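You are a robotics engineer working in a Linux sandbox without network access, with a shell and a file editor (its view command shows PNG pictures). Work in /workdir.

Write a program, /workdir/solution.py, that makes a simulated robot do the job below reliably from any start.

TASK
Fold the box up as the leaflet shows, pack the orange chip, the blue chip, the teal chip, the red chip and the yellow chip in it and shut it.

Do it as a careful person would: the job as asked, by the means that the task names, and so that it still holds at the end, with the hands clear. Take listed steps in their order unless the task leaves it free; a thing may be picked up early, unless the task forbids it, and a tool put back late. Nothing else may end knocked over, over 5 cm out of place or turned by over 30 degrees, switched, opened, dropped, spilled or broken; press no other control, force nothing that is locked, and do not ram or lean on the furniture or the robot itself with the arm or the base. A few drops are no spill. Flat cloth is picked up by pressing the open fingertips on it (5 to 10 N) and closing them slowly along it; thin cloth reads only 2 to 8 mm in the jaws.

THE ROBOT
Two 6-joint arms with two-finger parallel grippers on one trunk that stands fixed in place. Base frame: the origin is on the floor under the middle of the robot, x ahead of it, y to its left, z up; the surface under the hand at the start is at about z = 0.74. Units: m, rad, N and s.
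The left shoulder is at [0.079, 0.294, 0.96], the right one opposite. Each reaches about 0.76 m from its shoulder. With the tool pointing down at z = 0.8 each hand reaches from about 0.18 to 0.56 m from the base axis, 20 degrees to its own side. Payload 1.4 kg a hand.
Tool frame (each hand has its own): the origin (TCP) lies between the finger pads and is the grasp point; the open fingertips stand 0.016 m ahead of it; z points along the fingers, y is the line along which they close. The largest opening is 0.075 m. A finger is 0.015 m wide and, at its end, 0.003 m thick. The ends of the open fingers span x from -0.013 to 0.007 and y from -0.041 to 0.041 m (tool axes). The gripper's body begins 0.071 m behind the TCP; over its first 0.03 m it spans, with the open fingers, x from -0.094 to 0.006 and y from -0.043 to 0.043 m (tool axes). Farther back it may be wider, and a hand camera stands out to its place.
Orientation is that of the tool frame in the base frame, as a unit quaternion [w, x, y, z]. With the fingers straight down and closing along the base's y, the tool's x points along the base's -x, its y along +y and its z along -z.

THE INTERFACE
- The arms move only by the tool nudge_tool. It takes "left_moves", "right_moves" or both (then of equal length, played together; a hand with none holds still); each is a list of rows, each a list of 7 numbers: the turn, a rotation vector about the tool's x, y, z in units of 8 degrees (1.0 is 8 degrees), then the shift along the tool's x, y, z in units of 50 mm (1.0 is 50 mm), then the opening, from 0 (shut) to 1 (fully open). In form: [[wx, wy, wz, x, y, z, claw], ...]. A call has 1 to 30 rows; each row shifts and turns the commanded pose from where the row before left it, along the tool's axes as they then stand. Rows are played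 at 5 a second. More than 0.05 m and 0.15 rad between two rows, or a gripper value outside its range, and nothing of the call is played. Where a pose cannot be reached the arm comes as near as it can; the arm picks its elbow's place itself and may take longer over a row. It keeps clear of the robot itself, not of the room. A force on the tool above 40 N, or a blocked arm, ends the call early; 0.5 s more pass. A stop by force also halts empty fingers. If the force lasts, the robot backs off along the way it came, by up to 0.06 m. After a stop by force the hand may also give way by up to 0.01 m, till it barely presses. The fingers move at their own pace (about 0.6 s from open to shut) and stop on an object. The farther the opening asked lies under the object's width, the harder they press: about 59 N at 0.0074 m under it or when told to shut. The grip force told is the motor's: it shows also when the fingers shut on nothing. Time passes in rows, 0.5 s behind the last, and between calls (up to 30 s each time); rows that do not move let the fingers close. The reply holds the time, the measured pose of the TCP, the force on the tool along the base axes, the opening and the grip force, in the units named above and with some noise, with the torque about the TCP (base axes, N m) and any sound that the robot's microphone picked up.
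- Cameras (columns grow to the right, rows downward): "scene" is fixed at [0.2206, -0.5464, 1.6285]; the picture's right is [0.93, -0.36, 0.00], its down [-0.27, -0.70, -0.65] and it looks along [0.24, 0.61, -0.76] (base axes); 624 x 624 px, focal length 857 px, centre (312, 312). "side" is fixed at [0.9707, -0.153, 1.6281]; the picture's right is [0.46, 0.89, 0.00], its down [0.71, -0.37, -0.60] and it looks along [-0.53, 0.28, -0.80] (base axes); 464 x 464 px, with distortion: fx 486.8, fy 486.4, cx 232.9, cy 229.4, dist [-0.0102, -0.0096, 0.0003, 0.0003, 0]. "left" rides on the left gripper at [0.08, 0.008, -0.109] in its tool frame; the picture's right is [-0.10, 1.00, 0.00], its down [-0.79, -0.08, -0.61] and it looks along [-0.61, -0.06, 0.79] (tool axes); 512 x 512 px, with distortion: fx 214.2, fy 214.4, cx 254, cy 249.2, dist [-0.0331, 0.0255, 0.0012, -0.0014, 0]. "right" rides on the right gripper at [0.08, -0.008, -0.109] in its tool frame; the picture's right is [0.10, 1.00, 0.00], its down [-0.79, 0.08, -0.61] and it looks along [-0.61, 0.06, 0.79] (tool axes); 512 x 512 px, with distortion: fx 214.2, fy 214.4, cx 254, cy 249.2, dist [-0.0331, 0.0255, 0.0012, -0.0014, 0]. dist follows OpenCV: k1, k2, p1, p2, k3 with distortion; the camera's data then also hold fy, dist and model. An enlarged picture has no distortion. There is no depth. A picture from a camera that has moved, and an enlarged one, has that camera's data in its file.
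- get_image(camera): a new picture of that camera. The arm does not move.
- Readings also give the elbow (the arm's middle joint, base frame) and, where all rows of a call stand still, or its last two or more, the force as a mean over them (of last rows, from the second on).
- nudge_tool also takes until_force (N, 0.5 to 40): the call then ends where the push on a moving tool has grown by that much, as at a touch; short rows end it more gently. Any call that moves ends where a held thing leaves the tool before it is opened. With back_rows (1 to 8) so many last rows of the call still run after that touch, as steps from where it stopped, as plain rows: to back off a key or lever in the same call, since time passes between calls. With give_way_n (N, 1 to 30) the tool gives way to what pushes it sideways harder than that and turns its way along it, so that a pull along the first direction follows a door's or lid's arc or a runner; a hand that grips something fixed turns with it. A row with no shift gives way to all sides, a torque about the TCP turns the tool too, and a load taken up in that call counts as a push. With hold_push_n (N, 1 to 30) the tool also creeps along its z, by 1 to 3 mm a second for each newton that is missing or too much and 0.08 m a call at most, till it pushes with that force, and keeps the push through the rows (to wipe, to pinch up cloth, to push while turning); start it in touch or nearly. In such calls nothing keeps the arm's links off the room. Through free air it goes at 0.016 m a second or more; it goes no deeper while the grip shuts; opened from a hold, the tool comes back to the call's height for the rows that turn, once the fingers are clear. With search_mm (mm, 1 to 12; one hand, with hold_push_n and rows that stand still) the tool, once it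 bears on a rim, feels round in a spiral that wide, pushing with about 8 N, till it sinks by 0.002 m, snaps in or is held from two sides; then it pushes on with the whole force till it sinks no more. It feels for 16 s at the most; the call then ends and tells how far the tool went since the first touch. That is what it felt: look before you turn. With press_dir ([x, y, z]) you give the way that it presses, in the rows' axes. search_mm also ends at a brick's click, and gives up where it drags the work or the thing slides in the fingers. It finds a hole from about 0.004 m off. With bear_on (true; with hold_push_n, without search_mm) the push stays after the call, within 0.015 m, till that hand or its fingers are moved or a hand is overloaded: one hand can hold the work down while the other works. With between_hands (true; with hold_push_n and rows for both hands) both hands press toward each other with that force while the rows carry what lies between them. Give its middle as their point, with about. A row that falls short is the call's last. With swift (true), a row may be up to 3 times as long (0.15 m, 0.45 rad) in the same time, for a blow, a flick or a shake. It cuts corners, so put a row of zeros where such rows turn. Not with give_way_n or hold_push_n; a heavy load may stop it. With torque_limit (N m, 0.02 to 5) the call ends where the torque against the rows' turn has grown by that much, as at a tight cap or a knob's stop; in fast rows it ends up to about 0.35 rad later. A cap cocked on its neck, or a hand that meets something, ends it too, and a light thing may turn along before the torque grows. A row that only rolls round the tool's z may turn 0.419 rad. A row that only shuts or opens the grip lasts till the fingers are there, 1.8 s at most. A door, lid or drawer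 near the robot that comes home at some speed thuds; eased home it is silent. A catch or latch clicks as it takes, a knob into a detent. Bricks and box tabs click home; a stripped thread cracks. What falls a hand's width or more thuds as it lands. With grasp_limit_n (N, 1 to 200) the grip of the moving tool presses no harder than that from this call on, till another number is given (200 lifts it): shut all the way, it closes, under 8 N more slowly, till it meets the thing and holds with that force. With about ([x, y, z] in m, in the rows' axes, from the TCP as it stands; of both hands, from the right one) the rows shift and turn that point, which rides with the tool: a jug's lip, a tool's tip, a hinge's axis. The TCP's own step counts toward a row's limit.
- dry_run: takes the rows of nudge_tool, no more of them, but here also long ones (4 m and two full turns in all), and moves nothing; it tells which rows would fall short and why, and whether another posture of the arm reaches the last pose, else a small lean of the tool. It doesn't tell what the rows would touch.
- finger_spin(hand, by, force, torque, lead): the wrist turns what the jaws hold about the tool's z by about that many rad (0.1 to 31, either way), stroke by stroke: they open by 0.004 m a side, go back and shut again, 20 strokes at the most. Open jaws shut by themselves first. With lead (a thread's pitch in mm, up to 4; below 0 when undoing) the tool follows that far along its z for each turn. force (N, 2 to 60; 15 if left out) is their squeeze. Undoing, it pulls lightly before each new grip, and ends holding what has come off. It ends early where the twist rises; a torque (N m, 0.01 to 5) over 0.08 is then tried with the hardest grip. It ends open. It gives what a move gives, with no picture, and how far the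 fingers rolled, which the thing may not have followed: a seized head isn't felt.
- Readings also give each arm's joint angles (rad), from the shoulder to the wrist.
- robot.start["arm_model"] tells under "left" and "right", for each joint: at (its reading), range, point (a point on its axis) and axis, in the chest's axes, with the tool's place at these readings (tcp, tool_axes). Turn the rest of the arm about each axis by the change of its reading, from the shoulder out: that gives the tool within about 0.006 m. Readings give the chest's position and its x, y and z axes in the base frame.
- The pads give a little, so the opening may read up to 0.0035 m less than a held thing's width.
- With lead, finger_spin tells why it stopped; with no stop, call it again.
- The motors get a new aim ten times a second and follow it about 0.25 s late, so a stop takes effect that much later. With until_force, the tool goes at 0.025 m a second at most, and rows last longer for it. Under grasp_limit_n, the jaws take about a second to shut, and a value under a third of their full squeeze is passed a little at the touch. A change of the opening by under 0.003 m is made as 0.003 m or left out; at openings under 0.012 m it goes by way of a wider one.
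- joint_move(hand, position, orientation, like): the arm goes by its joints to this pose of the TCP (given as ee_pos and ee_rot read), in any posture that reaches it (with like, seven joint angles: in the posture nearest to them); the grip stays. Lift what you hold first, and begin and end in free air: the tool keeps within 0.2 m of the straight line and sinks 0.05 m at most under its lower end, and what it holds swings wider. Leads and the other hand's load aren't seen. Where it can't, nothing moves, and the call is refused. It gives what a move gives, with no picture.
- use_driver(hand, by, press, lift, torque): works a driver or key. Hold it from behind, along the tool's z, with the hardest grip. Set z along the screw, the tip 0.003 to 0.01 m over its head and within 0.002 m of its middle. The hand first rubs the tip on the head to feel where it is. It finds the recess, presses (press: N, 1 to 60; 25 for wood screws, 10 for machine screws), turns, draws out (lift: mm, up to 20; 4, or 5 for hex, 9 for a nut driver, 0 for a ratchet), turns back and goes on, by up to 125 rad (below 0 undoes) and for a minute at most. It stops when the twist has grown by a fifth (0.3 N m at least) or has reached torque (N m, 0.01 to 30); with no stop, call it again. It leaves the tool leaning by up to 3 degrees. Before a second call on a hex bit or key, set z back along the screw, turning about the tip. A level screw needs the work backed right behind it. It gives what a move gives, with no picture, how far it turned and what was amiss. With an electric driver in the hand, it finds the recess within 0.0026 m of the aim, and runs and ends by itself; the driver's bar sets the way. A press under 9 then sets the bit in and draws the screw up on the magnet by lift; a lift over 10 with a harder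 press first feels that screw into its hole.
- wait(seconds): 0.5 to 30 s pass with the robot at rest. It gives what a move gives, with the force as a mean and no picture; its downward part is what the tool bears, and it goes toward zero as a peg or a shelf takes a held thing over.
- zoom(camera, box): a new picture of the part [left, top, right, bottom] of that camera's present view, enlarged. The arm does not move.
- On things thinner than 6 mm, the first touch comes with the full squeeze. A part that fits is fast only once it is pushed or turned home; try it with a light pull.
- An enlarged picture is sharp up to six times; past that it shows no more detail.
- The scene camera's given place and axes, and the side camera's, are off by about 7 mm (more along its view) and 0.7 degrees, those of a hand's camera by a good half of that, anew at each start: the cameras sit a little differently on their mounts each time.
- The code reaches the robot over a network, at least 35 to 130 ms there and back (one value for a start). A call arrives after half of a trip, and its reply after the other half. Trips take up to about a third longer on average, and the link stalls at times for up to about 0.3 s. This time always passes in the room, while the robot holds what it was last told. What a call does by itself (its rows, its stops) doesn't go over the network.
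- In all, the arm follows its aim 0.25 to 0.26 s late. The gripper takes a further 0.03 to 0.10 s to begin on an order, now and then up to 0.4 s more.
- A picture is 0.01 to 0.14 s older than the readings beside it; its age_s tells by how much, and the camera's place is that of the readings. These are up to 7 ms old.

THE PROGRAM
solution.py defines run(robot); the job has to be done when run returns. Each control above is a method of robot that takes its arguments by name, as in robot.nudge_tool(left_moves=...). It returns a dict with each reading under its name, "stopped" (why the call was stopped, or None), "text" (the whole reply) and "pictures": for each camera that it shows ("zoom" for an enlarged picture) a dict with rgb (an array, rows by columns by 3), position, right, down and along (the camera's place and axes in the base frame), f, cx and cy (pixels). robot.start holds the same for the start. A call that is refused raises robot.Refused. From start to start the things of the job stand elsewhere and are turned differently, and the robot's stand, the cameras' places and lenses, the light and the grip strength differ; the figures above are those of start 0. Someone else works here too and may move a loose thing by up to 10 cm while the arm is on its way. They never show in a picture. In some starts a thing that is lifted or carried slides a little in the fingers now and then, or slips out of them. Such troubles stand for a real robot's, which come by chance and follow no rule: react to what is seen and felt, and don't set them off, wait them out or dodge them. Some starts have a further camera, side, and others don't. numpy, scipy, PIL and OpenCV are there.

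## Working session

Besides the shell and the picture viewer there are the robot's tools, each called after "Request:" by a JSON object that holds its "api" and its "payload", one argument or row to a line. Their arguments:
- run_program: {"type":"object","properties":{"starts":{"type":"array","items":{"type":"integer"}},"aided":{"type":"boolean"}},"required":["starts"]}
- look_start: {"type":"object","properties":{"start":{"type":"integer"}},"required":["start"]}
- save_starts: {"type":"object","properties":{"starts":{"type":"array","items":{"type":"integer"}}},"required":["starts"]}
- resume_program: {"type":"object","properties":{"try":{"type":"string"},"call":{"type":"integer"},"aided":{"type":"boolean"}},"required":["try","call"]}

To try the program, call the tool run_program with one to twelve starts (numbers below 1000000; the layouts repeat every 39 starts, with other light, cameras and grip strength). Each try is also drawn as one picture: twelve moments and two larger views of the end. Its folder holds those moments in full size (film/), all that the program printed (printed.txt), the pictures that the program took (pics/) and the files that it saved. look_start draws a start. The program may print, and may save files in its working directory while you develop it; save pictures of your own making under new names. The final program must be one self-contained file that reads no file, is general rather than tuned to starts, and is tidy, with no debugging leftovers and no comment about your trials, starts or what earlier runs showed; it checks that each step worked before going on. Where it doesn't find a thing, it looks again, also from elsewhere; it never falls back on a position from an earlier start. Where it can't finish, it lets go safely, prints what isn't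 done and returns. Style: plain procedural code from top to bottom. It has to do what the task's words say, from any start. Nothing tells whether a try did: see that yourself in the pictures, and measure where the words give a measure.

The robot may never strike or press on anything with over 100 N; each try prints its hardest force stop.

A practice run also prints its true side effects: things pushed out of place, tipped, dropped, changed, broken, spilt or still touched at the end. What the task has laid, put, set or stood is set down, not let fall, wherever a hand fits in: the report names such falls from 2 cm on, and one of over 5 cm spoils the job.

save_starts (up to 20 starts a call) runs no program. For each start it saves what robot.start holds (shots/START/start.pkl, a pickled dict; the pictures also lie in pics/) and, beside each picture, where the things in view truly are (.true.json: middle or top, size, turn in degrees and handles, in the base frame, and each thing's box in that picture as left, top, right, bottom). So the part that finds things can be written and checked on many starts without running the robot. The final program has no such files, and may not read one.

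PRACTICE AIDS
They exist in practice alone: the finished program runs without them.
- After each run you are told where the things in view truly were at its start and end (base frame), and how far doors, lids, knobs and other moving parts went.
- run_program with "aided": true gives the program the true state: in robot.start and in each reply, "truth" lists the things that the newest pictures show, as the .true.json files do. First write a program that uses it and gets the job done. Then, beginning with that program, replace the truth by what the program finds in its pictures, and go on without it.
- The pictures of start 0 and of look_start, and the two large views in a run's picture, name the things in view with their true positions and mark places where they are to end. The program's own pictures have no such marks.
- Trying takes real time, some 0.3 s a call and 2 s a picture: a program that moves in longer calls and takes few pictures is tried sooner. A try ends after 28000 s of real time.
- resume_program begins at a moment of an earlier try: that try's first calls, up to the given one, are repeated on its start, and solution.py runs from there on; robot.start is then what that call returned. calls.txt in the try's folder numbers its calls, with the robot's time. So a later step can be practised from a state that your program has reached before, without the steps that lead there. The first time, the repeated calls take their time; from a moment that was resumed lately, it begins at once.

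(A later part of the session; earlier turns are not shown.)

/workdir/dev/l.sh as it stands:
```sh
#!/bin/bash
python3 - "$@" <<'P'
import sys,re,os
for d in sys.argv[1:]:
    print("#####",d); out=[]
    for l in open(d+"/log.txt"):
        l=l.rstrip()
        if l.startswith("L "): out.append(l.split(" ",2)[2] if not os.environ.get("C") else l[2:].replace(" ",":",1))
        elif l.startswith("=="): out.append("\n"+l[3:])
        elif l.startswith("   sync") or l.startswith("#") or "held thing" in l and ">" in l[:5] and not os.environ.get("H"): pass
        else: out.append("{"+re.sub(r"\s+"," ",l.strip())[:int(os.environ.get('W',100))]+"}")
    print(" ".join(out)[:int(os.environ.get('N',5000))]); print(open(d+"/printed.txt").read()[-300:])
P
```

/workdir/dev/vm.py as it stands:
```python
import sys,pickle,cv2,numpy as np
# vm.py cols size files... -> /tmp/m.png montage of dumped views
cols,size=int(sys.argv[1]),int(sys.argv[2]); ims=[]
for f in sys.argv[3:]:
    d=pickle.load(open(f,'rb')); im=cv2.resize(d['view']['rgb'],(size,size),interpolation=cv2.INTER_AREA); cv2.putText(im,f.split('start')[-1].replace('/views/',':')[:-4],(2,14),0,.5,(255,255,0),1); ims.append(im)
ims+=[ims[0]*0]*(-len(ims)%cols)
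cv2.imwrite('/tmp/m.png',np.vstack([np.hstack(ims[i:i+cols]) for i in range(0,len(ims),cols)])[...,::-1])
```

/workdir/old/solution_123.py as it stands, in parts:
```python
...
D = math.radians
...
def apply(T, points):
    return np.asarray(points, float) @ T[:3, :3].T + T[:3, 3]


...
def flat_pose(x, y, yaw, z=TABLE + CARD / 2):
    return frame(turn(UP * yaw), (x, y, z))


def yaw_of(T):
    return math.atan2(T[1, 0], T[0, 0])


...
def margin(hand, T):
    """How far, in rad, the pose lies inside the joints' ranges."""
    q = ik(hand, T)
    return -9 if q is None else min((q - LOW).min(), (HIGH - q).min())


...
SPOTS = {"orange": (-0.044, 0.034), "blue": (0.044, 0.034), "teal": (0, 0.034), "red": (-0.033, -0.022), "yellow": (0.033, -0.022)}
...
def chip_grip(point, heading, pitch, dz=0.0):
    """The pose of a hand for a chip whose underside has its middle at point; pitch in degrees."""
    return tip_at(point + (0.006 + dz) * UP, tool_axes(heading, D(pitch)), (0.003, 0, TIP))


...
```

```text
truly, at the start (base frame, m): box middle [0.412, 0.277, 0.741], turned 38.0 degrees; orange chip middle [0.341, -0.054, 0.757], turned -74.0 degrees; box inside top [0.411, 0.278, 0.743], turned 38.0 degrees; blue chip middle [0.404, -0.132, 0.757], turned -79.0 degrees; teal chip middle [0.427, -0.035, 0.757], turned -77.0 degrees; red chip middle [0.489, -0.113, 0.757], turned -73.0 degrees; yellow chip middle [0.512, -0.015, 0.757], turned -80.0 degrees; box left side middle [0.318, 0.204, 0.741], turned to 0.0 degrees (shut 90.0, open 0.0); box left front ear middle [0.376, 0.13, 0.741], turned to -0.0 degrees (shut 90.0, open 0.0); chip board middle [0.437, -0.079, 0.744], turned -77.0 degrees; box left back ear middle [0.262, 0.276, 0.741], turned to 0.0 degrees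 (shut 90.0, open 0.0); box front wall middle [0.468, 0.205, 0.741], turned to -0.0 degrees (shut 90.0, open 0.0); box wall top middle [0.484, 0.184, 0.741], turned to -0.0 degrees (shut 90.0, open 0.0); box back wall middle [0.356, 0.35, 0.741], turned to -0.0 degrees (shut 90.0, open 0.0); box inner wall middle [0.5, 0.164, 0.741], turned to -0.0 degrees (shut 90.0, open 0.0); box left lid wing middle [0.215, 0.353, 0.741], turned to 0.0 degrees (shut 90.0, open 0.0)
truly, at the end (base frame, m): box middle [0.379, 0.18, 0.741], turned -25.0 degrees; orange chip middle [0.341, 0.237, 0.751], turned -28.0 degrees; box inside top [0.379, 0.181, 0.743], turned -25.0 degrees; blue chip middle [0.448, 0.189, 0.751], turned -22.0 degrees; teal chip middle [0.393, 0.209, 0.751], turned -25.0 degrees; red chip middle [0.341, 0.176, 0.751], turned -25.0 degrees; yellow chip middle [0.404, 0.149, 0.751], turned -25.0 degrees; yellow cloth middle [0.561, -0.259, 0.757], its own corners [[0.549, -0.277, 0.754], [0.437, -0.255, 0.749], [0.601, -0.199, 0.741], [0.676, -0.305, 0.741]], 28% lying open; box left back ear middle [0.342, 0.27, 0.764], turned to 89.4 degrees (shut 90.0, open 0.0); chip board middle [0.437, -0.079, 0.744], turned -77.0 degrees; blue work shorts middle [0.399, -0.569, 0.773], its own corners (two of the hem, then the upper outer ends) [[0.353, -0.559, 0.741], [0.362, -0.688, 0.741], [0.466, -0.687, 0.746], [0.492, -0.539, 0.742]], the middle of its top edge [0.419, -0.645, 0.741], 18% lying open; box back wall middle [0.408, 0.243, 0.764], turned to 87.3 degrees (shut 90.0, open 0.0); box left lid wing middle [0.297, 0.224, 0.767], turned to 89.1 degrees (shut 90.0, open 0.0); box left side middle [0.291, 0.221, 0.764], turned to 89.7 degrees (shut 90.0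, open 0.0); box lid middle [0.382, 0.186, 0.784], turned to 95.1 degrees (shut 90.0, open 0.0); box right back ear middle [0.471, 0.209, 0.764], turned to 89.4 degrees (shut 90.0, open 0.0)
truly, parts that move: box left side turns from 90 (shut) to 0 (open) degrees: 0 at the start, 0 to 137.1 on the way, 89.7 at the end; box left front ear turns from 90 (shut) to 0 (open) degrees: -0 at the start, -5.6 to 138.6 on the way, 89.6 at the end; box left back ear turns from 90 (shut) to 0 (open) degrees: 0 at the start, -5.6 to 137.2 on the way, 89.4 at the end; box front wall turns from 90 (shut) to 0 (open) degrees: -0 at the start, -0.1 to 90.7 on the way, 89.4 at the end; box wall top turns from 90 (shut) to 0 (open) degrees: -0 at the start, -0 to 116.5 on the way, 81.4 at the end; box back wall turns from 90 (shut) to 0 (open) degrees: -0 at the start, -0.6 to 90.5 on the way, 87.3 at the end; box inner wall turns from 90 (shut) to 0 (open) degrees: -0 at the start, -1.4 to 109.6 on the way, 97.6 at the end; box left lid wing turns from 90 (shut) to 0 (open) degrees: 0 at the start, 0 to 150.5 on the way, 89.1 at the end
The box is folded, packed and shut.

start 73: the program ran to its end; ended at 1761 s after 907 calls; force stops 2, the hardest at 40 N; side effects: none; picture: runs/123_start73/film.png
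truly, at the start (base frame, m): box middle [0.461, 0.201, 0.741], turned -16.0 degrees; orange chip middle [0.278, -0.008, 0.757], turned -92.0 degrees; box inside top [0.461, 0.203, 0.743], turned -16.0 degrees; blue chip middle [0.313, -0.101, 0.757], turned -97.0 degrees; teal chip middle [0.365, -0.016, 0.757], turned -95.0 degrees; red chip middle [0.401, -0.11, 0.757], turned -91.0 degrees; yellow chip middle [0.453, -0.024, 0.757], turned -98.0 degrees; chip board middle [0.361, -0.061, 0.744], turned -95.0 degrees; box left side middle [0.346, 0.234, 0.741], turned to 0.0 degrees (shut 90.0, open 0.0); box left front ear middle [0.32, 0.144, 0.741], turned to -0.0 degrees (shut 90.0, open 0.0); box inner wall middle [0.421, 0.064, 0.741], turned to 0.0 degrees (shut 90.0, open 0.0); box left back ear middle [0.372, 0.322, 0.741], turned to 0.0 degrees (shut 90.0, open 0.0); box wall top middle [0.428, 0.088, 0.741], turned to -0.0 degrees (shut 90.0, open 0.0); box front wall middle [0.435, 0.113, 0.741], turned to -0.0 degrees (shut 90.0, open 0.0); box back wall middle [0.486, 0.289, 0.741], turned to -0.0 degrees (shut 90.0, open 0.0); box left lid wing middle [0.406, 0.405, 0.741], turned to 0.0 degrees (shut 90.0, open 0.0)
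truly, at the end (base frame, m): box middle [0.369, 0.196, 0.741], turned -24.0 degrees; orange chip middle [0.333, 0.252, 0.751], turned -117.0 degrees; box inside top [0.369, 0.197, 0.743], turned -24.0 degrees; blue chip middle [0.44, 0.203, 0.751], turned -114.0 degrees; teal chip middle [0.388, 0.23, 0.751], turned -114.0 degrees; red chip middle [0.332, 0.189, 0.751], turned -25.0 degrees; yellow chip middle [0.396, 0.162, 0.751], turned -114.0 degrees; yellow cloth middle [0.561, -0.259, 0.757], its own corners [[0.549, -0.277, 0.754], [0.437, -0.255, 0.749], [0.601, -0.199, 0.741], [0.677, -0.305, 0.741]], 28% lying open; box left back ear middle [0.331, 0.285, 0.764], turned to 89.4 degrees (shut 90.0, open 0.0); chip board middle [0.361, -0.061, 0.744], turned -95.0 degrees; box back wall middle [0.398, 0.26, 0.764], turned to 87.4 degrees (shut 90.0, open 0.0); blue work shorts middle [0.399, -0.569, 0.773], its own corners (two of the hem, then the upper outer ends) [[0.353, -0.559, 0.741], [0.362, -0.688, 0.741], [0.467, -0.687, 0.746], [0.492, -0.539, 0.742]], the middle of its top edge [0.419, -0.645, 0.741], 18% lying open; box left lid wing middle [0.286, 0.239, 0.767], turned to 87.6 degrees (shut 90.0, open 0.0); box left side middle [0.281, 0.236, 0.764], turned to 89.6 degrees (shut 90.0, open 0.0); box lid middle [0.372, 0.202, 0.784], turned to 95.1 degrees (shut 90.0, open 0.0); box right back ear middle [0.461, 0.227, 0.764], turned to 89.5 degrees (shut 90.0, open 0.0)
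truly, parts that move: box left side turns from 90 (shut) to 0 (open) degrees: 0 at the start, 0 to 140.7 on the way, 89.6 at the end; box left front ear turns from 90 (shut) to 0 (open) degrees: -0 at the start, -13.1 to 137.1 on the way, 89.6 at the end; box inner wall turns from 90 (shut) to 0 (open) degrees: 0 at the start, -1.3 to 110.5 on the way, 96.6 at the end; box left back ear turns from 90 (shut) to 0 (open) degrees: 0 at the start, -13.1 to 138.1 on the way, 89.4 at the end; box wall top turns from 90 (shut) to 0 (open) degrees: -0 at the start, -0 to 119.8 on the way, 83.9 at the end; box front wall turns from 90 (shut) to 0 (open) degrees: -0 at the start, -0.4 to 90.6 on the way, 89.5 at the end; box back wall turns from 90 (shut) to 0 (open) degrees: -0 at the start, -0.5 to 90.6 on the way, 87.4 at the end; box left lid wing turns from 90 (shut) to 0 (open) degrees: 0 at the start, 0 to 146.2 on the way, 87.6 at the end
The box is folded, packed and shut.

start 74: the program ran to its end; ended at 1834 s after 981 calls; force stops 5, the hardest at 53 N; side effects: none; picture: runs/123_start74/film.png
truly, at the start (base frame, m): box middle [0.501, 0.303, 0.741], turned 7.0 degrees; orange chip middle [0.437, 0.019, 0.757], turned -82.0 degrees; box inside top [0.501, 0.305, 0.743], turned 7.0 degrees; blue chip middle [0.488, -0.067, 0.757], turned -87.0 degrees; teal chip middle [0.525, 0.026, 0.757], turned -85.0 degrees; red chip middle [0.576, -0.06, 0.757], turned -81.0 degrees; yellow chip middle [0.613, 0.034, 0.757], turned -88.0 degrees; box left front ear middle [0.395, 0.194, 0.741], turned to -0.0 degrees (shut 90.0, open 0.0); box left side middle [0.383, 0.288, 0.741], turned to 0.0 degrees (shut 90.0, open 0.0); blue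 work shorts middle [0.499, -0.519, 0.773], its own corners (two of the hem, then the upper outer ends) [[0.453, -0.509, 0.741], [0.462, -0.638, 0.741], [0.567, -0.637, 0.746], [0.592, -0.489, 0.742]], the middle of its top edge [0.519, -0.595, 0.741], 18% lying open; box left back ear middle [0.371, 0.378, 0.741], turned to 0.0 degrees (shut 90.0, open 0.0); box front wall middle [0.513, 0.212, 0.741], turned to -0.0 degrees (shut 90.0, open 0.0); box wall top middle [0.516, 0.187, 0.741], turned to -0.0 degrees (shut 90.0, open 0.0); box inner wall middle [0.519, 0.161, 0.741], turned to 0.0 degrees (shut 90.0, open 0.0); box back wall middle [0.489, 0.394, 0.741], turned to -0.0 degrees (shut 90.0, open 0.0); box left lid wing middle [0.369, 0.469, 0.741], turned to 0.0 degrees (shut 90.0, open 0.0)
truly, at the end (base frame, m): box middle [0.359, 0.237, 0.741], turned -46.0 degrees; orange chip middle [0.342, 0.302, 0.751], turned -44.0 degrees; box inside top [0.36, 0.238, 0.743], turned -46.0 degrees; blue chip middle [0.427, 0.22, 0.751], turned -45.0 degrees; teal chip middle [0.387, 0.263, 0.751], turned -46.0 degrees; red chip middle [0.325, 0.248, 0.751], turned -46.0 degrees; yellow chip middle [0.39, 0.156, 0.768], turned -121.0 degrees; box left lid wing middle [0.4, 0.403, 0.823], turned to 91.5 degrees (shut 90.0, open 0.0); box lid flap middle [0.5, 0.372, 0.871], turned to 61.3 degrees (shut 90.0, open 0.0); box lid middle [0.47, 0.343, 0.809], turned to 11.7 degrees (shut 90.0, open 0.0); box left back ear middle [0.359, 0.336, 0.764], turned to 83.0 degrees (shut 90.0, open 0.0); box left side middle [0.292, 0.307, 0.764], turned to 88.9 degrees (shut 90.0, open 0.0); box back wall middle [0.422, 0.298, 0.753], turned to 31.8 degrees (shut 90.0,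 open 0.0); blue work shorts middle [0.499, -0.519, 0.773], its own corners (two of the hem, then the upper outer ends) [[0.453, -0.509, 0.741], [0.462, -0.638, 0.741], [0.567, -0.637, 0.746], [0.592, -0.489, 0.742]], the middle of its top edge [0.519, -0.595, 0.741], 18% lying open; box right lid wing middle [0.527, 0.27, 0.823], turned to 86.0 degrees (shut 90.0, open 0.0); box left front ear middle [0.264, 0.241, 0.765], turned to 89.6 degrees (shut 90.0, open 0.0)
truly, parts that move: box left front ear turns from 90 (shut) to 0 (open) degrees: -0 at the start, -8.7 to 135.6 on the way, 89.6 at the end; box left side turns from 90 (shut) to 0 (open) degrees: 0 at the start, 0 to 138.6 on the way, 88.9 at the end; box left back ear turns from 90 (shut) to 0 (open) degrees: 0 at the start, -8.7 to 132.5 on the way, 83 at the end; box front wall turns from 90 (shut) to 0 (open) degrees: -0 at the start, -0.2 to 90.6 on the way, 89.4 at the end; box wall top turns from 90 (shut) to 0 (open) degrees: -0 at the start, -0 to 126.2 on the way, 84.5 at the end; box inner wall turns from 90 (shut) to 0 (open) degrees: 0 at the start, -1.1 to 110.3 on the way, 94.6 at the end; box back wall turns from 90 (shut) to 0 (open) degrees: -0 at the start, -0.3 to 77.3 on the way, 31.8 at the end; box left lid wing turns from 90 (shut) to 0 (open) degrees: 0 at the start, 0 to 153.1 on the way, 91.5 at the end
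Stopped: the yellow chip is not to be seen. Not done: pack the yellow chip, shut the lid.

start 75: the program ran to its end; ended at 1678 s after 881 calls; force stops 1, the hardest at 42 N; side effects: none; picture: runs/123_start75/film.png
truly, at the start (base frame, m): box middle [0.302, 0.194, 0.741], turned -97.0 degrees; orange chip middle [0.24, -0.155, 0.757], turned -78.0 degrees; box inside top [0.304, 0.194, 0.743], turned -97.0 degrees; blue chip middle [0.298, -0.237, 0.757], turned -83.0 degrees; teal chip middle [0.327, -0.141, 0.757], turned -81.0 degrees; red chip middle [0.385, -0.222, 0.757], turned -77.0 degrees; yellow chip middle [0.413, -0.126, 0.757], turned -84.0 degrees; box right side middle [0.287, 0.075, 0.741], turned to 0.0 degrees (shut 90.0, open 0.0); chip board middle [0.334, -0.185, 0.744], turned -81.0 degrees; box right front ear middle [0.193, 0.087, 0.741], turned to -0.0 degrees (shut 90.0, open 0.0); box right back ear middle [0.377, 0.064, 0.741], turned to 0.0 degrees (shut 90.0, open 0.0); box front wall middle [0.211, 0.205, 0.741], turned to -0.0 degrees (shut 90.0, open 0.0); box wall top middle [0.185, 0.208, 0.741], turned to -0.0 degrees (shut 90.0, open 0.0); box back wall middle [0.393, 0.182, 0.741], turned to -0.0 degrees (shut 90.0, open 0.0); box inner wall middle [0.16, 0.212, 0.741], turned to 0.0 degrees (shut 90.0, open 0.0); box right lid wing middle [0.468, 0.063, 0.741], turned to 0.0 degrees (shut 90.0, open 0.0)
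truly, at the end (base frame, m): box middle [0.374, 0.19, 0.741], turned -24.0 degrees; orange chip middle [0.337, 0.247, 0.751], turned -115.0 degrees; box inside top [0.375, 0.192, 0.743], turned -24.0 degrees; blue chip middle [0.445, 0.199, 0.751], turned -114.0 degrees; teal chip middle [0.39, 0.22, 0.751], turned -24.0 degrees; red chip middle [0.339, 0.186, 0.751], turned -23.0 degrees; yellow chip middle [0.399, 0.157, 0.751], turned -24.0 degrees; yellow cloth middle [0.461, -0.359, 0.757], its own corners [[0.449, -0.377, 0.754], [0.337, -0.355, 0.749], [0.501, -0.299, 0.741], [0.576, -0.405, 0.741]], 28% lying open; chip board middle [0.334, -0.185, 0.744], turned -81.0 degrees; box left back ear middle [0.336, 0.279, 0.764], turned to 89.4 degrees (shut 90.0, open 0.0); box back wall middle [0.402, 0.254, 0.764], turned to 87.3 degrees (shut 90.0, open 0.0); box left lid wing middle [0.292, 0.232, 0.767], turned to 88.8 degrees (shut 90.0, open 0.0); box left side middle [0.286, 0.229, 0.764], turned to 89.6 degrees (shut 90.0, open 0.0); box lid middle [0.377, 0.197, 0.784], turned to 94.7 degrees (shut 90.0, open 0.0); box right back ear middle [0.466, 0.222, 0.764], turned to 89.4 degrees (shut 90.0, open 0.0); box left front ear middle [0.285, 0.157, 0.764], turned to 89.6 degrees (shut 90.0, open 0.0)
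truly, parts that move: box right side turns from 90 (shut) to 0 (open) degrees: 0 at the start, 0 to 141.3 on the way, 89.6 at the end; box right front ear turns from 90 (shut) to 0 (open) degrees: -0 at the start, -14.3 to 148.2 on the way, 89.6 at the end; box right back ear turns from 90 (shut) to 0 (open) degrees: 0 at the start, -14.3 to 135.8 on the way, 89.4 at the end; box front wall turns from 90 (shut) to 0 (open) degrees: -0 at the start, -0.1 to 90.6 on the way, 89.4 at the end; box wall top turns from 90 (shut) to 0 (open) degrees: -0 at the start, -0 to 134 on the way, 86.2 at the end; box back wall turns from 90 (shut) to 0 (open) degrees: -0 at the start, -0.8 to 90.6 on the way, 87.3 at the end; box inner wall turns from 90 (shut) to 0 (open) degrees: 0 at the start, -1.3 to 109.9 on the way, 94.1 at the end; box right lid wing turns from 90 (shut) to 0 (open) degrees: 0 at the start, 0 to 147.3 on the way, 87.7 at the end
The box is folded, packed and shut.

start 76: the program ran to its end; ended at 1690 s after 917 calls; force stops 1, the hardest at 40 N; side effects: none; picture: runs/123_start76/film.png
truly, at the start (base frame, m): box middle [0.449, 0.077, 0.741], turned -19.0 degrees; orange chip middle [0.282, -0.195, 0.757], turned -84.0 degrees; box inside top [0.45, 0.079, 0.743], turned -19.0 degrees; blue chip middle [0.33, -0.282, 0.757], turned -89.0 degrees; teal chip middle [0.37, -0.19, 0.757], turned -87.0 degrees; red chip middle [0.418, -0.278, 0.757], turned -83.0 degrees; yellow chip middle [0.457, -0.185, 0.757], turned -90.0 degrees; box left front ear middle [0.306, 0.026, 0.741], turned to -0.0 degrees (shut 90.0, open 0.0); box left side middle [0.336, 0.115, 0.741], turned to 0.0 degrees (shut 90.0, open 0.0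); chip board middle [0.372, -0.235, 0.744], turned -87.0 degrees; box front wall middle [0.42, -0.01, 0.741], turned to -0.0 degrees (shut 90.0, open 0.0); box left back ear middle [0.365, 0.201, 0.741], turned to 0.0 degrees (shut 90.0, open 0.0); box wall top middle [0.412, -0.034, 0.741], turned to -0.0 degrees (shut 90.0, open 0.0); box inner wall middle [0.404, -0.058, 0.741], turned to 0.0 degrees (shut 90.0, open 0.0); box back wall middle [0.478, 0.164, 0.741], turned to -0.0 degrees (shut 90.0, open 0.0); box left lid wing middle [0.403, 0.283, 0.741], turned to 0.0 degrees (shut 90.0, open 0.0)
truly, at the end (base frame, m): box middle [0.383, 0.187, 0.741], turned -26.0 degrees; orange chip middle [0.346, 0.245, 0.751], turned -119.0 degrees; box inside top [0.384, 0.188, 0.743], turned -26.0 degrees; blue chip middle [0.451, 0.188, 0.751], turned -27.0 degrees; teal chip middle [0.398, 0.219, 0.751], turned -27.0 degrees; red chip middle [0.345, 0.182, 0.751], turned -26.0 degrees; yellow chip middle [0.406, 0.152, 0.751], turned -26.0 degrees; chip board middle [0.372, -0.235, 0.744], turned -87.0 degrees; yellow cloth middle [0.511, -0.409, 0.757], its own corners [[0.499, -0.427, 0.754], [0.387, -0.405, 0.749], [0.551, -0.349, 0.741], [0.626, -0.455, 0.741]], 28% lying open; box left back ear middle [0.348, 0.277, 0.764], turned to 89.4 degrees (shut 90.0, open 0.0); box back wall middle [0.414, 0.25, 0.764], turned to 87.3 degrees (shut 90.0, open 0.0); box left lid wing middle [0.302, 0.232, 0.768], turned to 88.2 degrees (shut 90.0, open 0.0); box left side middle [0.296, 0.229, 0.764], turned to 89.7 degrees (shut 90.0, open 0.0); box lid middle [0.386, 0.193, 0.784], turned to 94.5 degrees (shut 90.0, open 0.0); box right back ear middle [0.476,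 0.215, 0.764], turned to 89.4 degrees (shut 90.0, open 0.0); box left front ear middle [0.293, 0.158, 0.764], turned to 89.6 degrees (shut 90.0, open 0.0)
truly, parts that move: box left front ear turns from 90 (shut) to 0 (open) degrees: -0 at the start, -12.3 to 140.5 on the way, 89.6 at the end; box left side turns from 90 (shut) to 0 (open) degrees: 0 at the start, 0 to 140.3 on the way, 89.7 at the end; box front wall turns from 90 (shut) to 0 (open) degrees: -0 at the start, -0.1 to 90.6 on the way, 89.4 at the end; box left back ear turns from 90 (shut) to 0 (open) degrees: 0 at the start, -12.3 to 140.2 on the way, 89.4 at the end; box wall top turns from 90 (shut) to 0 (open) degrees: -0 at the start, -0 to 120.5 on the way, 82.8 at the end; box inner wall turns from 90 (shut) to 0 (open) degrees: 0 at the start, -1.4 to 110.3 on the way, 96.2 at the end; box back wall turns from 90 (shut) to 0 (open) degrees: -0 at the start, -0.6 to 90.6 on the way, 87.3 at the end; box left lid wing turns from 90 (shut) to 0 (open) degrees: 0 at the start, 0 to 150.5 on the way, 88.2 at the end
The box is folded, packed and shut.

start 77: the program ran to its end; ended at 1642 s after 877 calls; force stops 0; side effects: none; picture: runs/123_start77/film.png
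truly, at the start (base frame, m): box middle [0.416, 0.146, 0.741], turned -120.0 degrees; orange chip middle [0.418, -0.17, 0.757], turned 86.0 degrees; box inside top [0.418, 0.145, 0.743], turned -120.0 degrees; blue chip middle [0.385, -0.075, 0.757], turned 81.0 degrees; teal chip middle [0.331, -0.159, 0.757], turned 83.0 degrees; red chip middle [0.298, -0.065, 0.757], turned 87.0 degrees; yellow chip middle [0.243, -0.149, 0.757], turned 80.0 degrees; box right front ear middle [0.275, 0.09, 0.741], turned to -0.0 degrees (shut 90.0, open 0.0); box front wall middle [0.337, 0.192, 0.741], turned to -0.0 degrees (shut 90.0, open 0.0); box right side middle [0.357, 0.043, 0.741], turned to 0.0 degrees (shut 90.0, open 0.0); box wall top middle [0.314, 0.205, 0.741], turned to -0.0 degrees (shut 90.0, open 0.0); box inner wall middle [0.292, 0.218, 0.741], turned to 0.0 degrees (shut 90.0, open 0.0); chip board middle [0.336, -0.115, 0.744], turned 83.0 degrees; box right back ear middle [0.436, -0.002, 0.741], turned to 0.0 degrees (shut 90.0, open 0.0); box back wall middle [0.496, 0.1, 0.741], turned to -0.0 degrees (shut 90.0, open 0.0); box left front ear middle [0.394, 0.296, 0.741], turned to -0.0 degrees (shut 90.0, open 0.0)
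truly, at the end (base frame, m): box middle [0.376, 0.182, 0.741], turned -23.0 degrees; orange chip middle [0.337, 0.24, 0.751], turned 154.0 degrees; box inside top [0.377, 0.184, 0.743], turned -23.0 degrees; blue chip middle [0.445, 0.192, 0.751], turned 68.0 degrees; teal chip middle [0.39, 0.214, 0.751], turned 156.0 degrees; red chip middle [0.337, 0.175, 0.751], turned 66.0 degrees; yellow chip middle [0.401, 0.149, 0.751], turned 66.0 degrees; yellow cloth middle [0.511, -0.309, 0.757], its own corners [[0.499, -0.327, 0.754], [0.387, -0.305, 0.749], [0.551, -0.249, 0.741], [0.626, -0.355, 0.741]], 28% lying open; chip board middle [0.336, -0.115, 0.744], turned 83.0 degrees; box left back ear middle [0.337, 0.271, 0.764], turned to 89.4 degrees (shut 90.0, open 0.0); box back wall middle [0.404, 0.246, 0.764], turned to 87.3 degrees (shut 90.0, open 0.0); box left lid wing middle [0.294, 0.223, 0.768], turned to 89.3 degrees (shut 90.0, open 0.0); box left side middle [0.288, 0.22, 0.764], turned to 89.7 degrees (shut 90.0, open 0.0); blue work shorts middle [0.349, -0.619, 0.773], its own corners (two of the hem, then the upper outer ends) [[0.303, -0.609, 0.741], [0.312, -0.738, 0.741], [0.416, -0.737, 0.746], [0.442, -0.589, 0.742]], the middle of its top edge [0.369, -0.695, 0.741], 18% lying open; box lid middle [0.379, 0.188, 0.785], turned to 94.1 degrees (shut 90.0, open 0.0); box right back ear middle [0.468, 0.214, 0.764], turned to 89.4 degrees (shut 90.0, open 0.0)
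truly, parts that move: box right front ear turns from 90 (shut) to 0 (open) degrees: -0 at the start, -12.1 to 135.4 on the way, 89.6 at the end; box front wall turns from 90 (shut) to 0 (open) degrees: -0 at the start, -0.2 to 90.6 on the way, 89.4 at the end; box right side turns from 90 (shut) to 0 (open) degrees: 0 at the start, 0 to 140.2 on the way, 88.9 at the end; box wall top turns from 90 (shut) to 0 (open) degrees: -0 at the start, -0 to 122.9 on the way, 83.3 at the end; box inner wall turns from 90 (shut) to 0 (open) degrees: 0 at the start, -1.4 to 110.1 on the way, 95.7 at the end; box right back ear turns from 90 (shut) to 0 (open) degrees: 0 at the start, -12.1 to 139.9 on the way, 89.4 at the end; box back wall turns from 90 (shut) to 0 (open) degrees: -0 at the start, -0.2 to 90.5 on the way, 87.3 at the end; box left front ear turns from 90 (shut) to 0 (open) degrees: -0 at the start, -8 to 140.8 on the way, 89.6 at the end
The box is folded, packed and shut.

start 99: the program ran to its end; ended at 1759 s after 948 calls; force stops 2, the hardest at 48 N; side effects: none; picture: runs/123_start99/film.png
truly, at the start (base frame, m): box middle [0.373, 0.125, 0.741], turned 35.0 degrees; orange chip middle [0.225, -0.145, 0.757], turned -81.0 degrees; box inside top [0.372, 0.127, 0.743], turned 35.0 degrees; blue chip middle [0.279, -0.229, 0.757], turned -86.0 degrees; teal chip middle [0.312, -0.135, 0.757], turned -84.0 degrees; red chip middle [0.366, -0.219, 0.757], turned -80.0 degrees; yellow chip middle [0.4, -0.125, 0.757], turned -87.0 degrees; chip board middle [0.317, -0.179, 0.744], turned -84.0 degrees; box left side middle [0.276, 0.057, 0.741], turned to 0.0 degrees (shut 90.0, open 0.0); box left front ear middle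 [0.331, -0.02, 0.741], turned to -0.0 degrees (shut 90.0, open 0.0); box left back ear middle [0.224, 0.131, 0.741], turned to 0.0 degrees (shut 90.0, open 0.0); box front wall middle [0.426, 0.051, 0.741], turned to -0.0 degrees (shut 90.0, open 0.0); box back wall middle [0.32, 0.2, 0.741], turned to -0.0 degrees (shut 90.0, open 0.0); box wall top middle [0.441, 0.029, 0.741], turned to -0.0 degrees (shut 90.0, open 0.0); yellow cloth middle [0.461, -0.359, 0.757], its own corners [[0.449, -0.377, 0.754], [0.337, -0.355, 0.749], [0.501, -0.299, 0.741], [0.576, -0.405, 0.741]], 28% lying open; box left lid wing middle [0.18, 0.21, 0.741], turned to 0.0 degrees (shut 90.0, open 0.0)
truly, at the end (base frame, m): box middle [0.379, 0.184, 0.741], turned -24.0 degrees; orange chip middle [0.34, 0.238, 0.751], turned -24.0 degrees; box inside top [0.38, 0.185, 0.743], turned -24.0 degrees; blue chip middle [0.45, 0.193, 0.751], turned -112.0 degrees; teal chip middle [0.395, 0.218, 0.751], turned -114.0 degrees; red chip middle [0.342, 0.178, 0.751], turned -24.0 degrees; yellow chip middle [0.404, 0.149, 0.751], turned -25.0 degrees; yellow cloth middle [0.461, -0.359, 0.757], its own corners [[0.449, -0.377, 0.754], [0.337, -0.355, 0.749], [0.501, -0.299, 0.741], [0.576, -0.405, 0.741]], 28% lying open; chip board middle [0.317, -0.179, 0.744], turned -83.0 degrees; box left back ear middle [0.341, 0.273, 0.764], turned to 89.4 degrees (shut 90.0, open 0.0); box back wall middle [0.408, 0.248, 0.764], turned to 87.3 degrees (shut 90.0, open 0.0); box left lid wing middle [0.297, 0.226, 0.767], turned to 88.4 degrees (shut 90.0, open 0.0); box left side middle [0.291, 0.223, 0.764], turned to 89.7 degrees (shut 90.0, open 0.0); box lid middle [0.382, 0.19, 0.784], turned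 to 94.8 degrees (shut 90.0, open 0.0); box right back ear middle [0.471, 0.215, 0.764], turned to 89.4 degrees (shut 90.0, open 0.0); box left front ear middle [0.29, 0.151, 0.764], turned to 89.6 degrees (shut 90.0, open 0.0)
truly, parts that move: box left side turns from 90 (shut) to 0 (open) degrees: 0 at the start, 0 to 136.9 on the way, 89.7 at the end; box left front ear turns from 90 (shut) to 0 (open) degrees: -0 at the start, -5.2 to 136.7 on the way, 89.6 at the end; box left back ear turns from 90 (shut) to 0 (open) degrees: 0 at the start, -5.2 to 138.9 on the way, 89.4 at the end; box front wall turns from 90 (shut) to 0 (open) degrees: -0 at the start, -0.1 to 90.6 on the way, 89.4 at the end; box back wall turns from 90 (shut) to 0 (open) degrees: -0 at the start, -0.6 to 90.5 on the way, 87.3 at the end; box wall top turns from 90 (shut) to 0 (open) degrees: -0 at the start, -0 to 120.6 on the way, 83.4 at the end; box left lid wing turns from 90 (shut) to 0 (open) degrees: 0 at the start, 0 to 148.9 on the way, 88.4 at the end; box right back ear turns from 90 (shut) to 0 (open) degrees: 0 at the start, -9.6 to 139.5 on the way, 89.4 at the end
The box is folded, packed and shut.

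start 101: the program ran to its end; ended at 1575 s after 832 calls; force stops 0; side effects: none; picture: runs/123_start101/film.png
truly, at the start (base frame, m): box middle [0.495, 0.35, 0.741], turned -95.0 degrees; orange chip middle [0.533, -0.023, 0.757], turned 70.0 degrees; box inside top [0.496, 0.35, 0.743], turned -95.0 degrees; blue chip middle [0.527, 0.077, 0.757], turned 65.0 degrees; teal chip middle [0.452, 0.011, 0.757], turned 67.0 degrees; red chip middle [0.446, 0.111, 0.757], turned 71.0 degrees; yellow chip middle [0.371, 0.044, 0.757], turned 64.0 degrees; box inner wall middle [0.352, 0.363, 0.741], turned to 0.0 degrees (shut 90.0, open 0.0); box wall top middle [0.377, 0.361, 0.741], turned to -0.0 degrees (shut 90.0, open 0.0); box front wall middle [0.403, 0.358, 0.741], turned to -0.0 degrees (shut 90.0, open 0.0); box right front ear middle [0.39, 0.24, 0.741], turned to -0.0 degrees (shut 90.0, open 0.0); blue work shorts middle [0.449, -0.519, 0.773], its own corners (two of the hem, then the upper outer ends) [[0.403, -0.509, 0.741], [0.412, -0.638, 0.741], [0.517, -0.637, 0.746], [0.542, -0.489, 0.742]], the middle of its top edge [0.469, -0.595, 0.741], 18% lying open; box right side middle [0.484, 0.231, 0.741], turned to 0.0 degrees (shut 90.0, open 0.0); box left front ear middle [0.411, 0.477, 0.741], turned to -0.0 degrees (shut 90.0, open 0.0); box left side middle [0.505, 0.469, 0.741], turned to 0.0 degrees (shut 90.0, open 0.0); box back wall middle [0.586, 0.342, 0.741], turned to -0.0 degrees (shut 90.0, open 0.0)
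truly, at the end (base frame, m): box middle [0.391, 0.271, 0.741], turned -9.0 degrees; orange chip middle [0.543, -0.04, 0.757], turned 60.0 degrees; box inside top [0.391, 0.273, 0.743], turned -9.0 degrees; blue chip middle [0.564, 0.059, 0.757], turned 55.0 degrees; teal chip middle [0.478, 0.007, 0.757], turned 57.0 degrees; red chip middle [0.489, 0.106, 0.757], turned 61.0 degrees; yellow chip middle [0.404, 0.055, 0.757], turned 54.0 degrees; box lid flap middle [0.424, 0.479, 0.856], turned to 61.9 degrees (shut 90.0, open 0.0); box left lid wing middle [0.323, 0.436, 0.818], turned to 86.3 degrees (shut 90.0, open 0.0); box lid middle [0.416, 0.428, 0.803], turned to -0.4 degrees (shut 90.0, open 0.0); box right lid wing middle [0.506, 0.407, 0.818], turned to 89.5 degrees (shut 90.0, open 0.0); box left back ear middle [0.331, 0.349, 0.764], turned to 86.6 degrees (shut 90.0, open 0.0); box back wall middle [0.405, 0.358, 0.754], turned to 34.3 degrees (shut 90.0, open 0.0); box left side middle [0.295, 0.286, 0.764], turned to 88.9 degrees (shut 90.0, open 0.0); blue work shorts middle [0.449, -0.519, 0.773], its own corners (two of the hem, then the upper outer ends) [[0.403, -0.509, 0.741], [0.412, -0.638, 0.741], [0.517, -0.637, 0.746], [0.542, -0.489, 0.742]], the middle of its top edge [0.469, -0.595, 0.741], 18% lying open; box right back ear middle [0.472, 0.327, 0.764], turned to 83.6 degrees (shut 90.0, open 0.0)
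truly, parts that move: box inner wall turns from 90 (shut) to 0 (open) degrees: 0 at the start, -1.1 to 110.1 on the way, 95.7 at the end; box wall top turns from 90 (shut) to 0 (open) degrees: -0 at the start, -0 to 119.4 on the way, 83.3 at the end; box front wall turns from 90 (shut) to 0 (open) degrees: -0 at the start, -0.1 to 90.6 on the way, 89.4 at the end; box right front ear turns from 90 (shut) to 0 (open) degrees: -0 at the start, -12.1 to 138.8 on the way, 89.6 at the end; box right side turns from 90 (shut) to 0 (open) degrees: 0 at the start, 0 to 140 on the way, 89 at the end; box left front ear turns from 90 (shut) to 0 (open) degrees: -0 at the start, -11.3 to 142.4 on the way, 89.6 at the end; box left side turns from 90 (shut) to 0 (open) degrees: 0 at the start, 0 to 139.8 on the way, 88.9 at the end; box back wall turns from 90 (shut) to 0 (open) degrees: -0 at the start, -0.5 to 78.7 on the way, 34.3 at the end
Stopped: the orange chip is not in the box. Not done: pack the orange chip, pack the blue chip, pack the teal chip, pack the red chip, pack the yellow chip, shut the lid.

start 92: the program ran to its end; ended at 1497 s after 781 calls; force stops 1, the hardest at 40 N; side effects: none; picture: runs/123_start92/film.png
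truly, at the start (base frame, m): box middle [0.336, 0.269, 0.741], turned -76.0 degrees; orange chip middle [0.272, 0.01, 0.757], turned -69.0 degrees; box inside top [0.338, 0.269, 0.743], turned -76.0 degrees; blue chip middle [0.342, -0.062, 0.757], turned -74.0 degrees; teal chip middle [0.356, 0.037, 0.757], turned -72.0 degrees; red chip middle [0.426, -0.035, 0.757], turned -68.0 degrees; yellow chip middle [0.44, 0.064, 0.757], turned -75.0 degrees; blue work shorts middle [0.299, -0.519, 0.773], its own corners (two of the hem, then the upper outer ends) [[0.253, -0.509, 0.741], [0.262, -0.638, 0.741], [0.366, -0.637, 0.746], [0.392, -0.489, 0.742]], the middle of its top edge [0.319, -0.595, 0.741], 18% lying open; box back wall middle [0.426, 0.291, 0.741], turned to -0.0 degrees (shut 90.0, open 0.0); box right side middle [0.365, 0.153, 0.741], turned to 0.0 degrees (shut 90.0, open 0.0); box front wall middle [0.247, 0.247, 0.741], turned to -0.0 degrees (shut 90.0, open 0.0); box right back ear middle [0.453, 0.175, 0.741], turned to 0.0 degrees (shut 90.0, open 0.0); box wall top middle [0.222, 0.24, 0.741], turned to -0.0 degrees (shut 90.0, open 0.0); box right front ear middle [0.273, 0.13, 0.741], turned to -0.0 degrees (shut 90.0, open 0.0); box left side middle [0.308, 0.384, 0.741], turned to 0.0 degrees (shut 90.0, open 0.0); box inner wall middle [0.198, 0.234, 0.741], turned to 0.0 degrees (shut 90.0, open 0.0)
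truly, at the end (base frame, m): box middle [0.386, 0.223, 0.741], turned -17.0 degrees; orange chip middle [0.264, 0.006, 0.757], turned -70.0 degrees; box inside top [0.386, 0.225, 0.743], turned -17.0 degrees; blue chip middle [0.342, -0.062, 0.757], turned -74.0 degrees; teal chip middle [0.356, 0.037, 0.757], turned -72.0 degrees; red chip middle [0.426, -0.035, 0.757], turned -68.0 degrees; yellow chip middle [0.44, 0.064, 0.757], turned -75.0 degrees; box lid flap middle [0.445, 0.424, 0.857], turned to 64.5 degrees (shut 90.0, open 0.0); box left lid wing middle [0.34, 0.396, 0.818], turned to 87.3 degrees (shut 90.0, open 0.0); box lid middle [0.431, 0.376, 0.803], turned to -0.3 degrees (shut 90.0, open 0.0); yellow cloth middle [0.461, -0.209, 0.757], its own corners [[0.449, -0.227, 0.754], [0.337, -0.205, 0.749], [0.501, -0.149, 0.741], [0.576, -0.255, 0.741]], 28% lying open; box left back ear middle [0.336, 0.31, 0.764], turned to 83.7 degrees (shut 90.0, open 0.0); box right lid wing middle [0.518, 0.343, 0.818], turned to 87.9 degrees (shut 90.0, open 0.0); blue work shorts middle [0.299, -0.519, 0.773], its own corners (two of the hem, then the upper outer ends) [[0.253, -0.509, 0.741], [0.262, -0.638, 0.741], [0.366, -0.637, 0.746], [0.392, -0.489, 0.742]], the middle of its top edge [0.319, -0.595, 0.741], 18% lying open; box back wall middle [0.411, 0.308, 0.754], turned to 34.4 degrees (shut 90.0, open 0.0); box left side middle [0.293, 0.251, 0.764], turned to 88.9 degrees (shut 90.0, open 0.0)
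truly, parts that move: box back wall turns from 90 (shut) to 0 (open) degrees: -0 at the start, -0.5 to 78.5 on the way, 34.4 at the end; box right side turns from 90 (shut) to 0 (open) degrees: 0 at the start, 0 to 140 on the way, 89 at the end; box front wall turns from 90 (shut) to 0 (open) degrees: -0 at the start, -0.1 to 90.5 on the way, 89.4 at the end; box right back ear turns from 90 (shut) to 0 (open) degrees: 0 at the start, -11.5 to 140.7 on the way, 83.8 at the end; box wall top turns from 90 (shut) to 0 (open) degrees: -0 at the start, -0 to 123.2 on the way, 82.1 at the end; box right front ear turns from 90 (shut) to 0 (open) degrees: -0 at the start, -11.6 to 137.5 on the way, 89.6 at the end; box left side turns from 90 (shut) to 0 (open) degrees: 0 at the start, 0 to 131.4 on the way, 88.9 at the end; box inner wall turns from 90 (shut) to 0 (open) degrees: 0 at the start, -1.4 to 109.8 on the way, 96.9 at the end
Stopped: the orange chip is not in the box. Not done: pack the orange chip, pack the blue chip, pack the teal chip, pack the red chip, pack the yellow chip, shut the lid.
```

```bash
cd /workdir; cd runs; for s in 71 74 101 92; do echo "## $s"; N=9000 C=1 W=130 ../dev/l.sh 123_start$s | grep -a -A9 "^fold_back_wall" | cut -c1-900; done
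```

```text
## 71
fold_back_wall @714 t=1440 lv -1 -2 726:tip_back(bw35) 
ready_to_pack @726 t=1475 lv -1 -2 736:carry() 740:() 
pack orange @740 t=1502 lv -1 -2 {orange at 421,-111 e-1,-4,0} 761:put_chip(err3,3,-0) {orange in -44,35,1 e2,1,0} 
pack blue @761 t=1527 lv -1 -2 {blue at 464,-202 e-2,-4,0} {BLOCKED put_chip the fingers missed the chip [1437]} 774:put_chip() {blue none} {blue at 418,-174 e-1,-6,0} 795:put_chip(err-2,4,-0) {blue in 46,37,1 e-0,3,0} 
pack teal @795 t=1570 lv -1 -2 {teal at 509,-112 e-1,-4,0} 823:put_chip(err2,3,-0) {teal in 0,39,1 e3,1,0} 
pack red @823 t=1606 lv -1 -2 {red at 550,-203 e-4,-5,0} {> 838 right hand out of reach, approached as far as the arm can: row 1 (row} {BLOCKED put_chip out of reach [1449, 317]} 848:put_chip(mv-0,93)* {red at 347,202 e0,-1,0} {red none} {red none} {red at 346,204 e-0,1,0} {red at 345,207 e-1,4,0} 878:put_chip() {red in -30,-23,3 e3,3,0} 
pack yellow @878 t=1676 lv -1 -2 {yellow at 593,-113 e-5,-5,0} 899:put_chip() {yellow in 40,-13,0 e-0,2,0} 
shut @899 t=1702 lv -1 -2 {BLOCKED close_lid the left cannot reach [0.53 0.52 0.85] [1543, 1499]} 910:close_lid(bw34? l-0/4 f73/61) {BLOCKED close_lid the left cannot reach [0.53 0.53 0.85] [1543, 1499]} 920:close_lid(bw34? l4 f80/61) {BLOCKED close_lid the left cannot reach [0.53 0.53 0.86] [1543, 1499]} 931:close_lid(bw35? l-0? f61) {ERR Stuck('the lid does not stay shut') [('shut', 1567)]}
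Stopped: the lid does not stay shut. Not done: shut the lid.

## 74
fold_back_wall @814 t=1588 lv -2 -1 826:tip_back(bw41/33) 
ready_to_pack @826 t=1623 lv -2 -1 836:carry() 841:(err-4,3,-1) 
pack orange @841 t=1651 lv -2 -1 {orange at 425,25 e-6,1,0} 862:put_chip() {orange in -43,29,2 e0,1,0} 
pack blue @862 t=1676 lv -2 -1 {blue at 475,-62 e-8,-1,0} 883:put_chip(err-4,3,-0) {blue in 47,35,-1 e-2,2,0} 
pack teal @883 t=1702 lv -2 -1 {teal at 511,32 e-8,-1,0} 911:put_chip(err-4,3,-0) {teal in 1,37,1 e-3,3,0} 
pack red @911 t=1739 lv -2 -1 {red at 561,-55 e-11,-3,0} 932:put_chip() {red in -32,-17,1 e0,3,0} 
pack yellow @932 t=1764 lv -2 -1 {yellow at 595,36 e-11,-6,0} 956:put_chip(mv-46,31)* {yellow none} {yellow none} {yellow at 693,-188 e305,-355,-20 tilt90} {yellow none} {yellow none} {yellow none} {yellow none} {yellow none} {ERR Stuck('the yellow chip is not to be seen') [('pack', 1458), ('find_chip', 985)]}
Stopped: the yellow chip is not to be seen. Not done: pack the yellow chip, shut the lid.

## 101
fold_back_wall @728 t=1418 lv -2 -6 740:tip_back(bw36) 
ready_to_pack @740 t=1455 lv -2 -6 750:carry() 754:() 
pack orange @754 t=1480 lv -2 -6 {orange at 545,-42 e-3,-2,0} {BLOCKED put_chip the left cannot reach [0.32 0.15 0.8 ] [1444, 296]} 769:put_chip() {orange none} {orange at 543,-43 e-4,-2,0} {BLOCKED put_chip the left cannot reach [0.32 0.15 0.8 ] [1444, 296]} 784:put_chip() {orange none} {orange at 539,-42 e-4,-2,0} {BLOCKED put_chip the left cannot reach [0.32 0.15 0.8 ] [1444, 296]} 798:put_chip() {orange none} {orange at 538,-42 e-4,-2,0} {BLOCKED put_chip the left cannot reach [0.32 0.15 0.8 ] [1444, 296]} 813:put_chip() {orange none} {orange at 536,-43 e-5,-3,0} {BLOCKED put_chip the left cannot reach [0.32 0.15 0.8 ] [1444, 296]} 828:put_chip() {orange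 none} {ERR Stuck('the orange chip is not in the box') [('pack', 1464)]}
Stopped: the orange chip is not in the box. Not done: pack the orange chip, pack the blue chip, pack the teal chip, pack the red chip, pack the yellow chip, shut the lid.

## 92
fold_back_wall @681 t=1346 lv -1 -1 693:tip_back(bw35 mv5,-4) 
ready_to_pack @693 t=1382 lv -1 -1 703:carry() 707:() 
pack orange @707 t=1407 lv -1 -1 {orange at 273,10 e-1,-2,0} {BLOCKED put_chip the left cannot reach [0.31 0.11 0.8 ] [1444, 296]} 721:put_chip() {orange none} {orange at 271,10 e-0,-3,0} {BLOCKED put_chip the left cannot reach [0.31 0.11 0.8 ] [1444, 296]} 735:put_chip() {orange none} {orange at 270,9 e-1,-3,0} {BLOCKED put_chip the left cannot reach [0.31 0.11 0.8 ] [1444, 296]} 749:put_chip() {orange none} {orange at 268,8 e-1,-3,0} {BLOCKED put_chip the left cannot reach [0.31 0.11 0.8 ] [1444, 296]} 763:put_chip() {orange none} {orange at 265,7 e-2,-3,0} {BLOCKED put_chip the left cannot reach [0.31 0.11 0.8 ] [1444, 296]} 777:put_chip() {orange none} {ERR Stuck('the orange chip is not in the box') [('pack', 1464)]}
Stopped: the orange chip is not in the box. Not done: pack the orange chip, pack the blue chip, pack the teal chip, pack the red chip, pack the yellow chip, shut the lid.
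```

```bash
cd /workdir; cat > /tmp/t.py <<'E'
import pickle,sys,glob,time,json
src="".join(open(f).read()+"\n" for p in ("a_","b_","c_","d_","e_") for f in sorted(glob.glob(f"/workdir/src/{p}*.py")))
exec(src)
for pose in (flat_pose(.391,.271,D(-9)), flat_pose(.391,.263,D(-14)), flat_pose(.386,.223,D(-17))):
  for pitch in (0,10,20,28,36):
    out=[]
    for c,(x,y) in SPOTS.items():
        out.append("%5.2f/%5.2f"%tuple(min(margin("left",chip_grip(apply(pose,(x,yy,.0015)),yaw_of(pose)+math.pi/2,pitch,dz)) for dz in (0,.07)) for yy in (y,-.125)))
    print(round(math.degrees(yaw_of(pose))),pitch,*out)
E
python3 /tmp/t.py; cd runs; sed -n '1440,1452p' ../old/solution_123.py; grep -a -n "^83[5-9]\|^840" 123_start71/calls.txt | cut -c1-330; grep -a "> 838" 123_start71/log.txt; ls 123_start71/pics | tail -12 | tr '\n' ' '; python3 ../dev/vm.py 3 420 123_start71/views/{0827,0844,0848}.pkl 123_start74/views/{0936,0952,0956}.pkl 2>&1 | tail -1; ls 123_start71/views | tail -14 | tr '\n' ' ';  ls 123_start74/views | tail -12 | tr '\n' ' '
```

```text
-9 0  0.77/ 0.28  0.63/ 0.32  0.71/ 0.31  0.63/ 0.29  0.60/ 0.32
-9 10  0.72/ 0.17  0.66/ 0.24  0.69/ 0.21  0.52/ 0.18  0.51/ 0.23
-9 20  0.61/ 0.05  0.58/ 0.14  0.59/ 0.10  0.41/ 0.06  0.42/ 0.13
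-9 28  0.52/-0.05  0.51/ 0.05  0.51/ 0.01  0.31/-0.04  0.34/ 0.04
-9 36  0.42/-0.16  0.43/-0.04  0.42/-0.10  0.19/-0.15  0.24/-0.06
-14 0  0.76/ 0.35  0.62/ 0.38  0.70/ 0.37  0.70/ 0.36  0.66/ 0.38
-14 10  0.79/ 0.24  0.67/ 0.29  0.75/ 0.27  0.59/ 0.25  0.57/ 0.29
-14 20  0.69/ 0.12  0.64/ 0.19  0.66/ 0.16  0.48/ 0.13  0.48/ 0.19
-14 28  0.60/ 0.01  0.57/ 0.11  0.59/ 0.06  0.39/ 0.02  0.40/ 0.10
-14 36  0.51/-0.11  0.50/ 0.01  0.50/-0.04  0.28/-0.09  0.31/-0.00
-17 0  0.77/ 0.28  0.63/ 0.32  0.71/ 0.30  0.62/ 0.28  0.60/ 0.32
-17 10  0.71/ 0.17  0.66/ 0.24  0.68/ 0.21  0.52/ 0.18  0.51/ 0.23
-17 20  0.61/ 0.05  0.57/ 0.14  0.59/ 0.10  0.40/ 0.06  0.42/ 0.13
-17 28  0.51/-0.05  0.50/ 0.05  0.51/ 0.01  0.30/-0.04  0.33/ 0.04
-17 36  0.41/-0.16  0.43/-0.04  0.42/-0.10  0.19/-0.15  0.24/-0.06
    # The chip travels low, and rises only to cross the front wall.
    T = chip_spot(hand, colour, grip[1])
    if not inside:
        ahead = shifted(T, BOX["pose"][:3, 1] * (-0.125 - SPOTS[colour][1]))
        move(hand, lifted(ahead, 0.033), holding=True)
        settle(hand, lifted(ahead, 0.051), holding=True)
    settle(hand, lifted(T, 0.05), holding=True)
    settle(hand, lifted(T, 0.02), holding=True)
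    move(hand, [T] * 3, holding=True)
    move(hand, [T] * 3, 0.055)
    hover(hand, T, None, 0.062)


835:835 1623.3 s nudge_tool
836:836 1624.4 s nudge_tool
837:837 1625.8 s nudge_tool
838:838 1628.3 s nudge_tool
839:839 1629.3 s nudge_tool
840:840 1630.4 s nudge_tool
   > 838 right hand out of reach, approached as far as the arm can: row 1 (row 
940_zoom.json 940_zoom.png 943_zoom.json 943_zoom.png 961_zoom.json 961_zoom.png 972_zoom.json 972_zoom.png 982_zoom.json 982_zoom.png 993_zoom.json 993_zoom.png FileNotFoundError: [Errno 2] No such file or directory: '123_start71/views/0827.pkl'
0823.pkl 0826.pkl 0845.pkl 0848.pkl 0851.pkl 0854.pkl 0857.pkl 0860.pkl 0878.pkl 0881.pkl 0899.pkl 0910.pkl 0920.pkl 0931.pkl 0914.pkl 0932.pkl 0935.pkl 0953.pkl 0956.pkl 0959.pkl 0962.pkl 0965.pkl 0968.pkl 0971.pkl 0974.pkl 0977.pkl 
```

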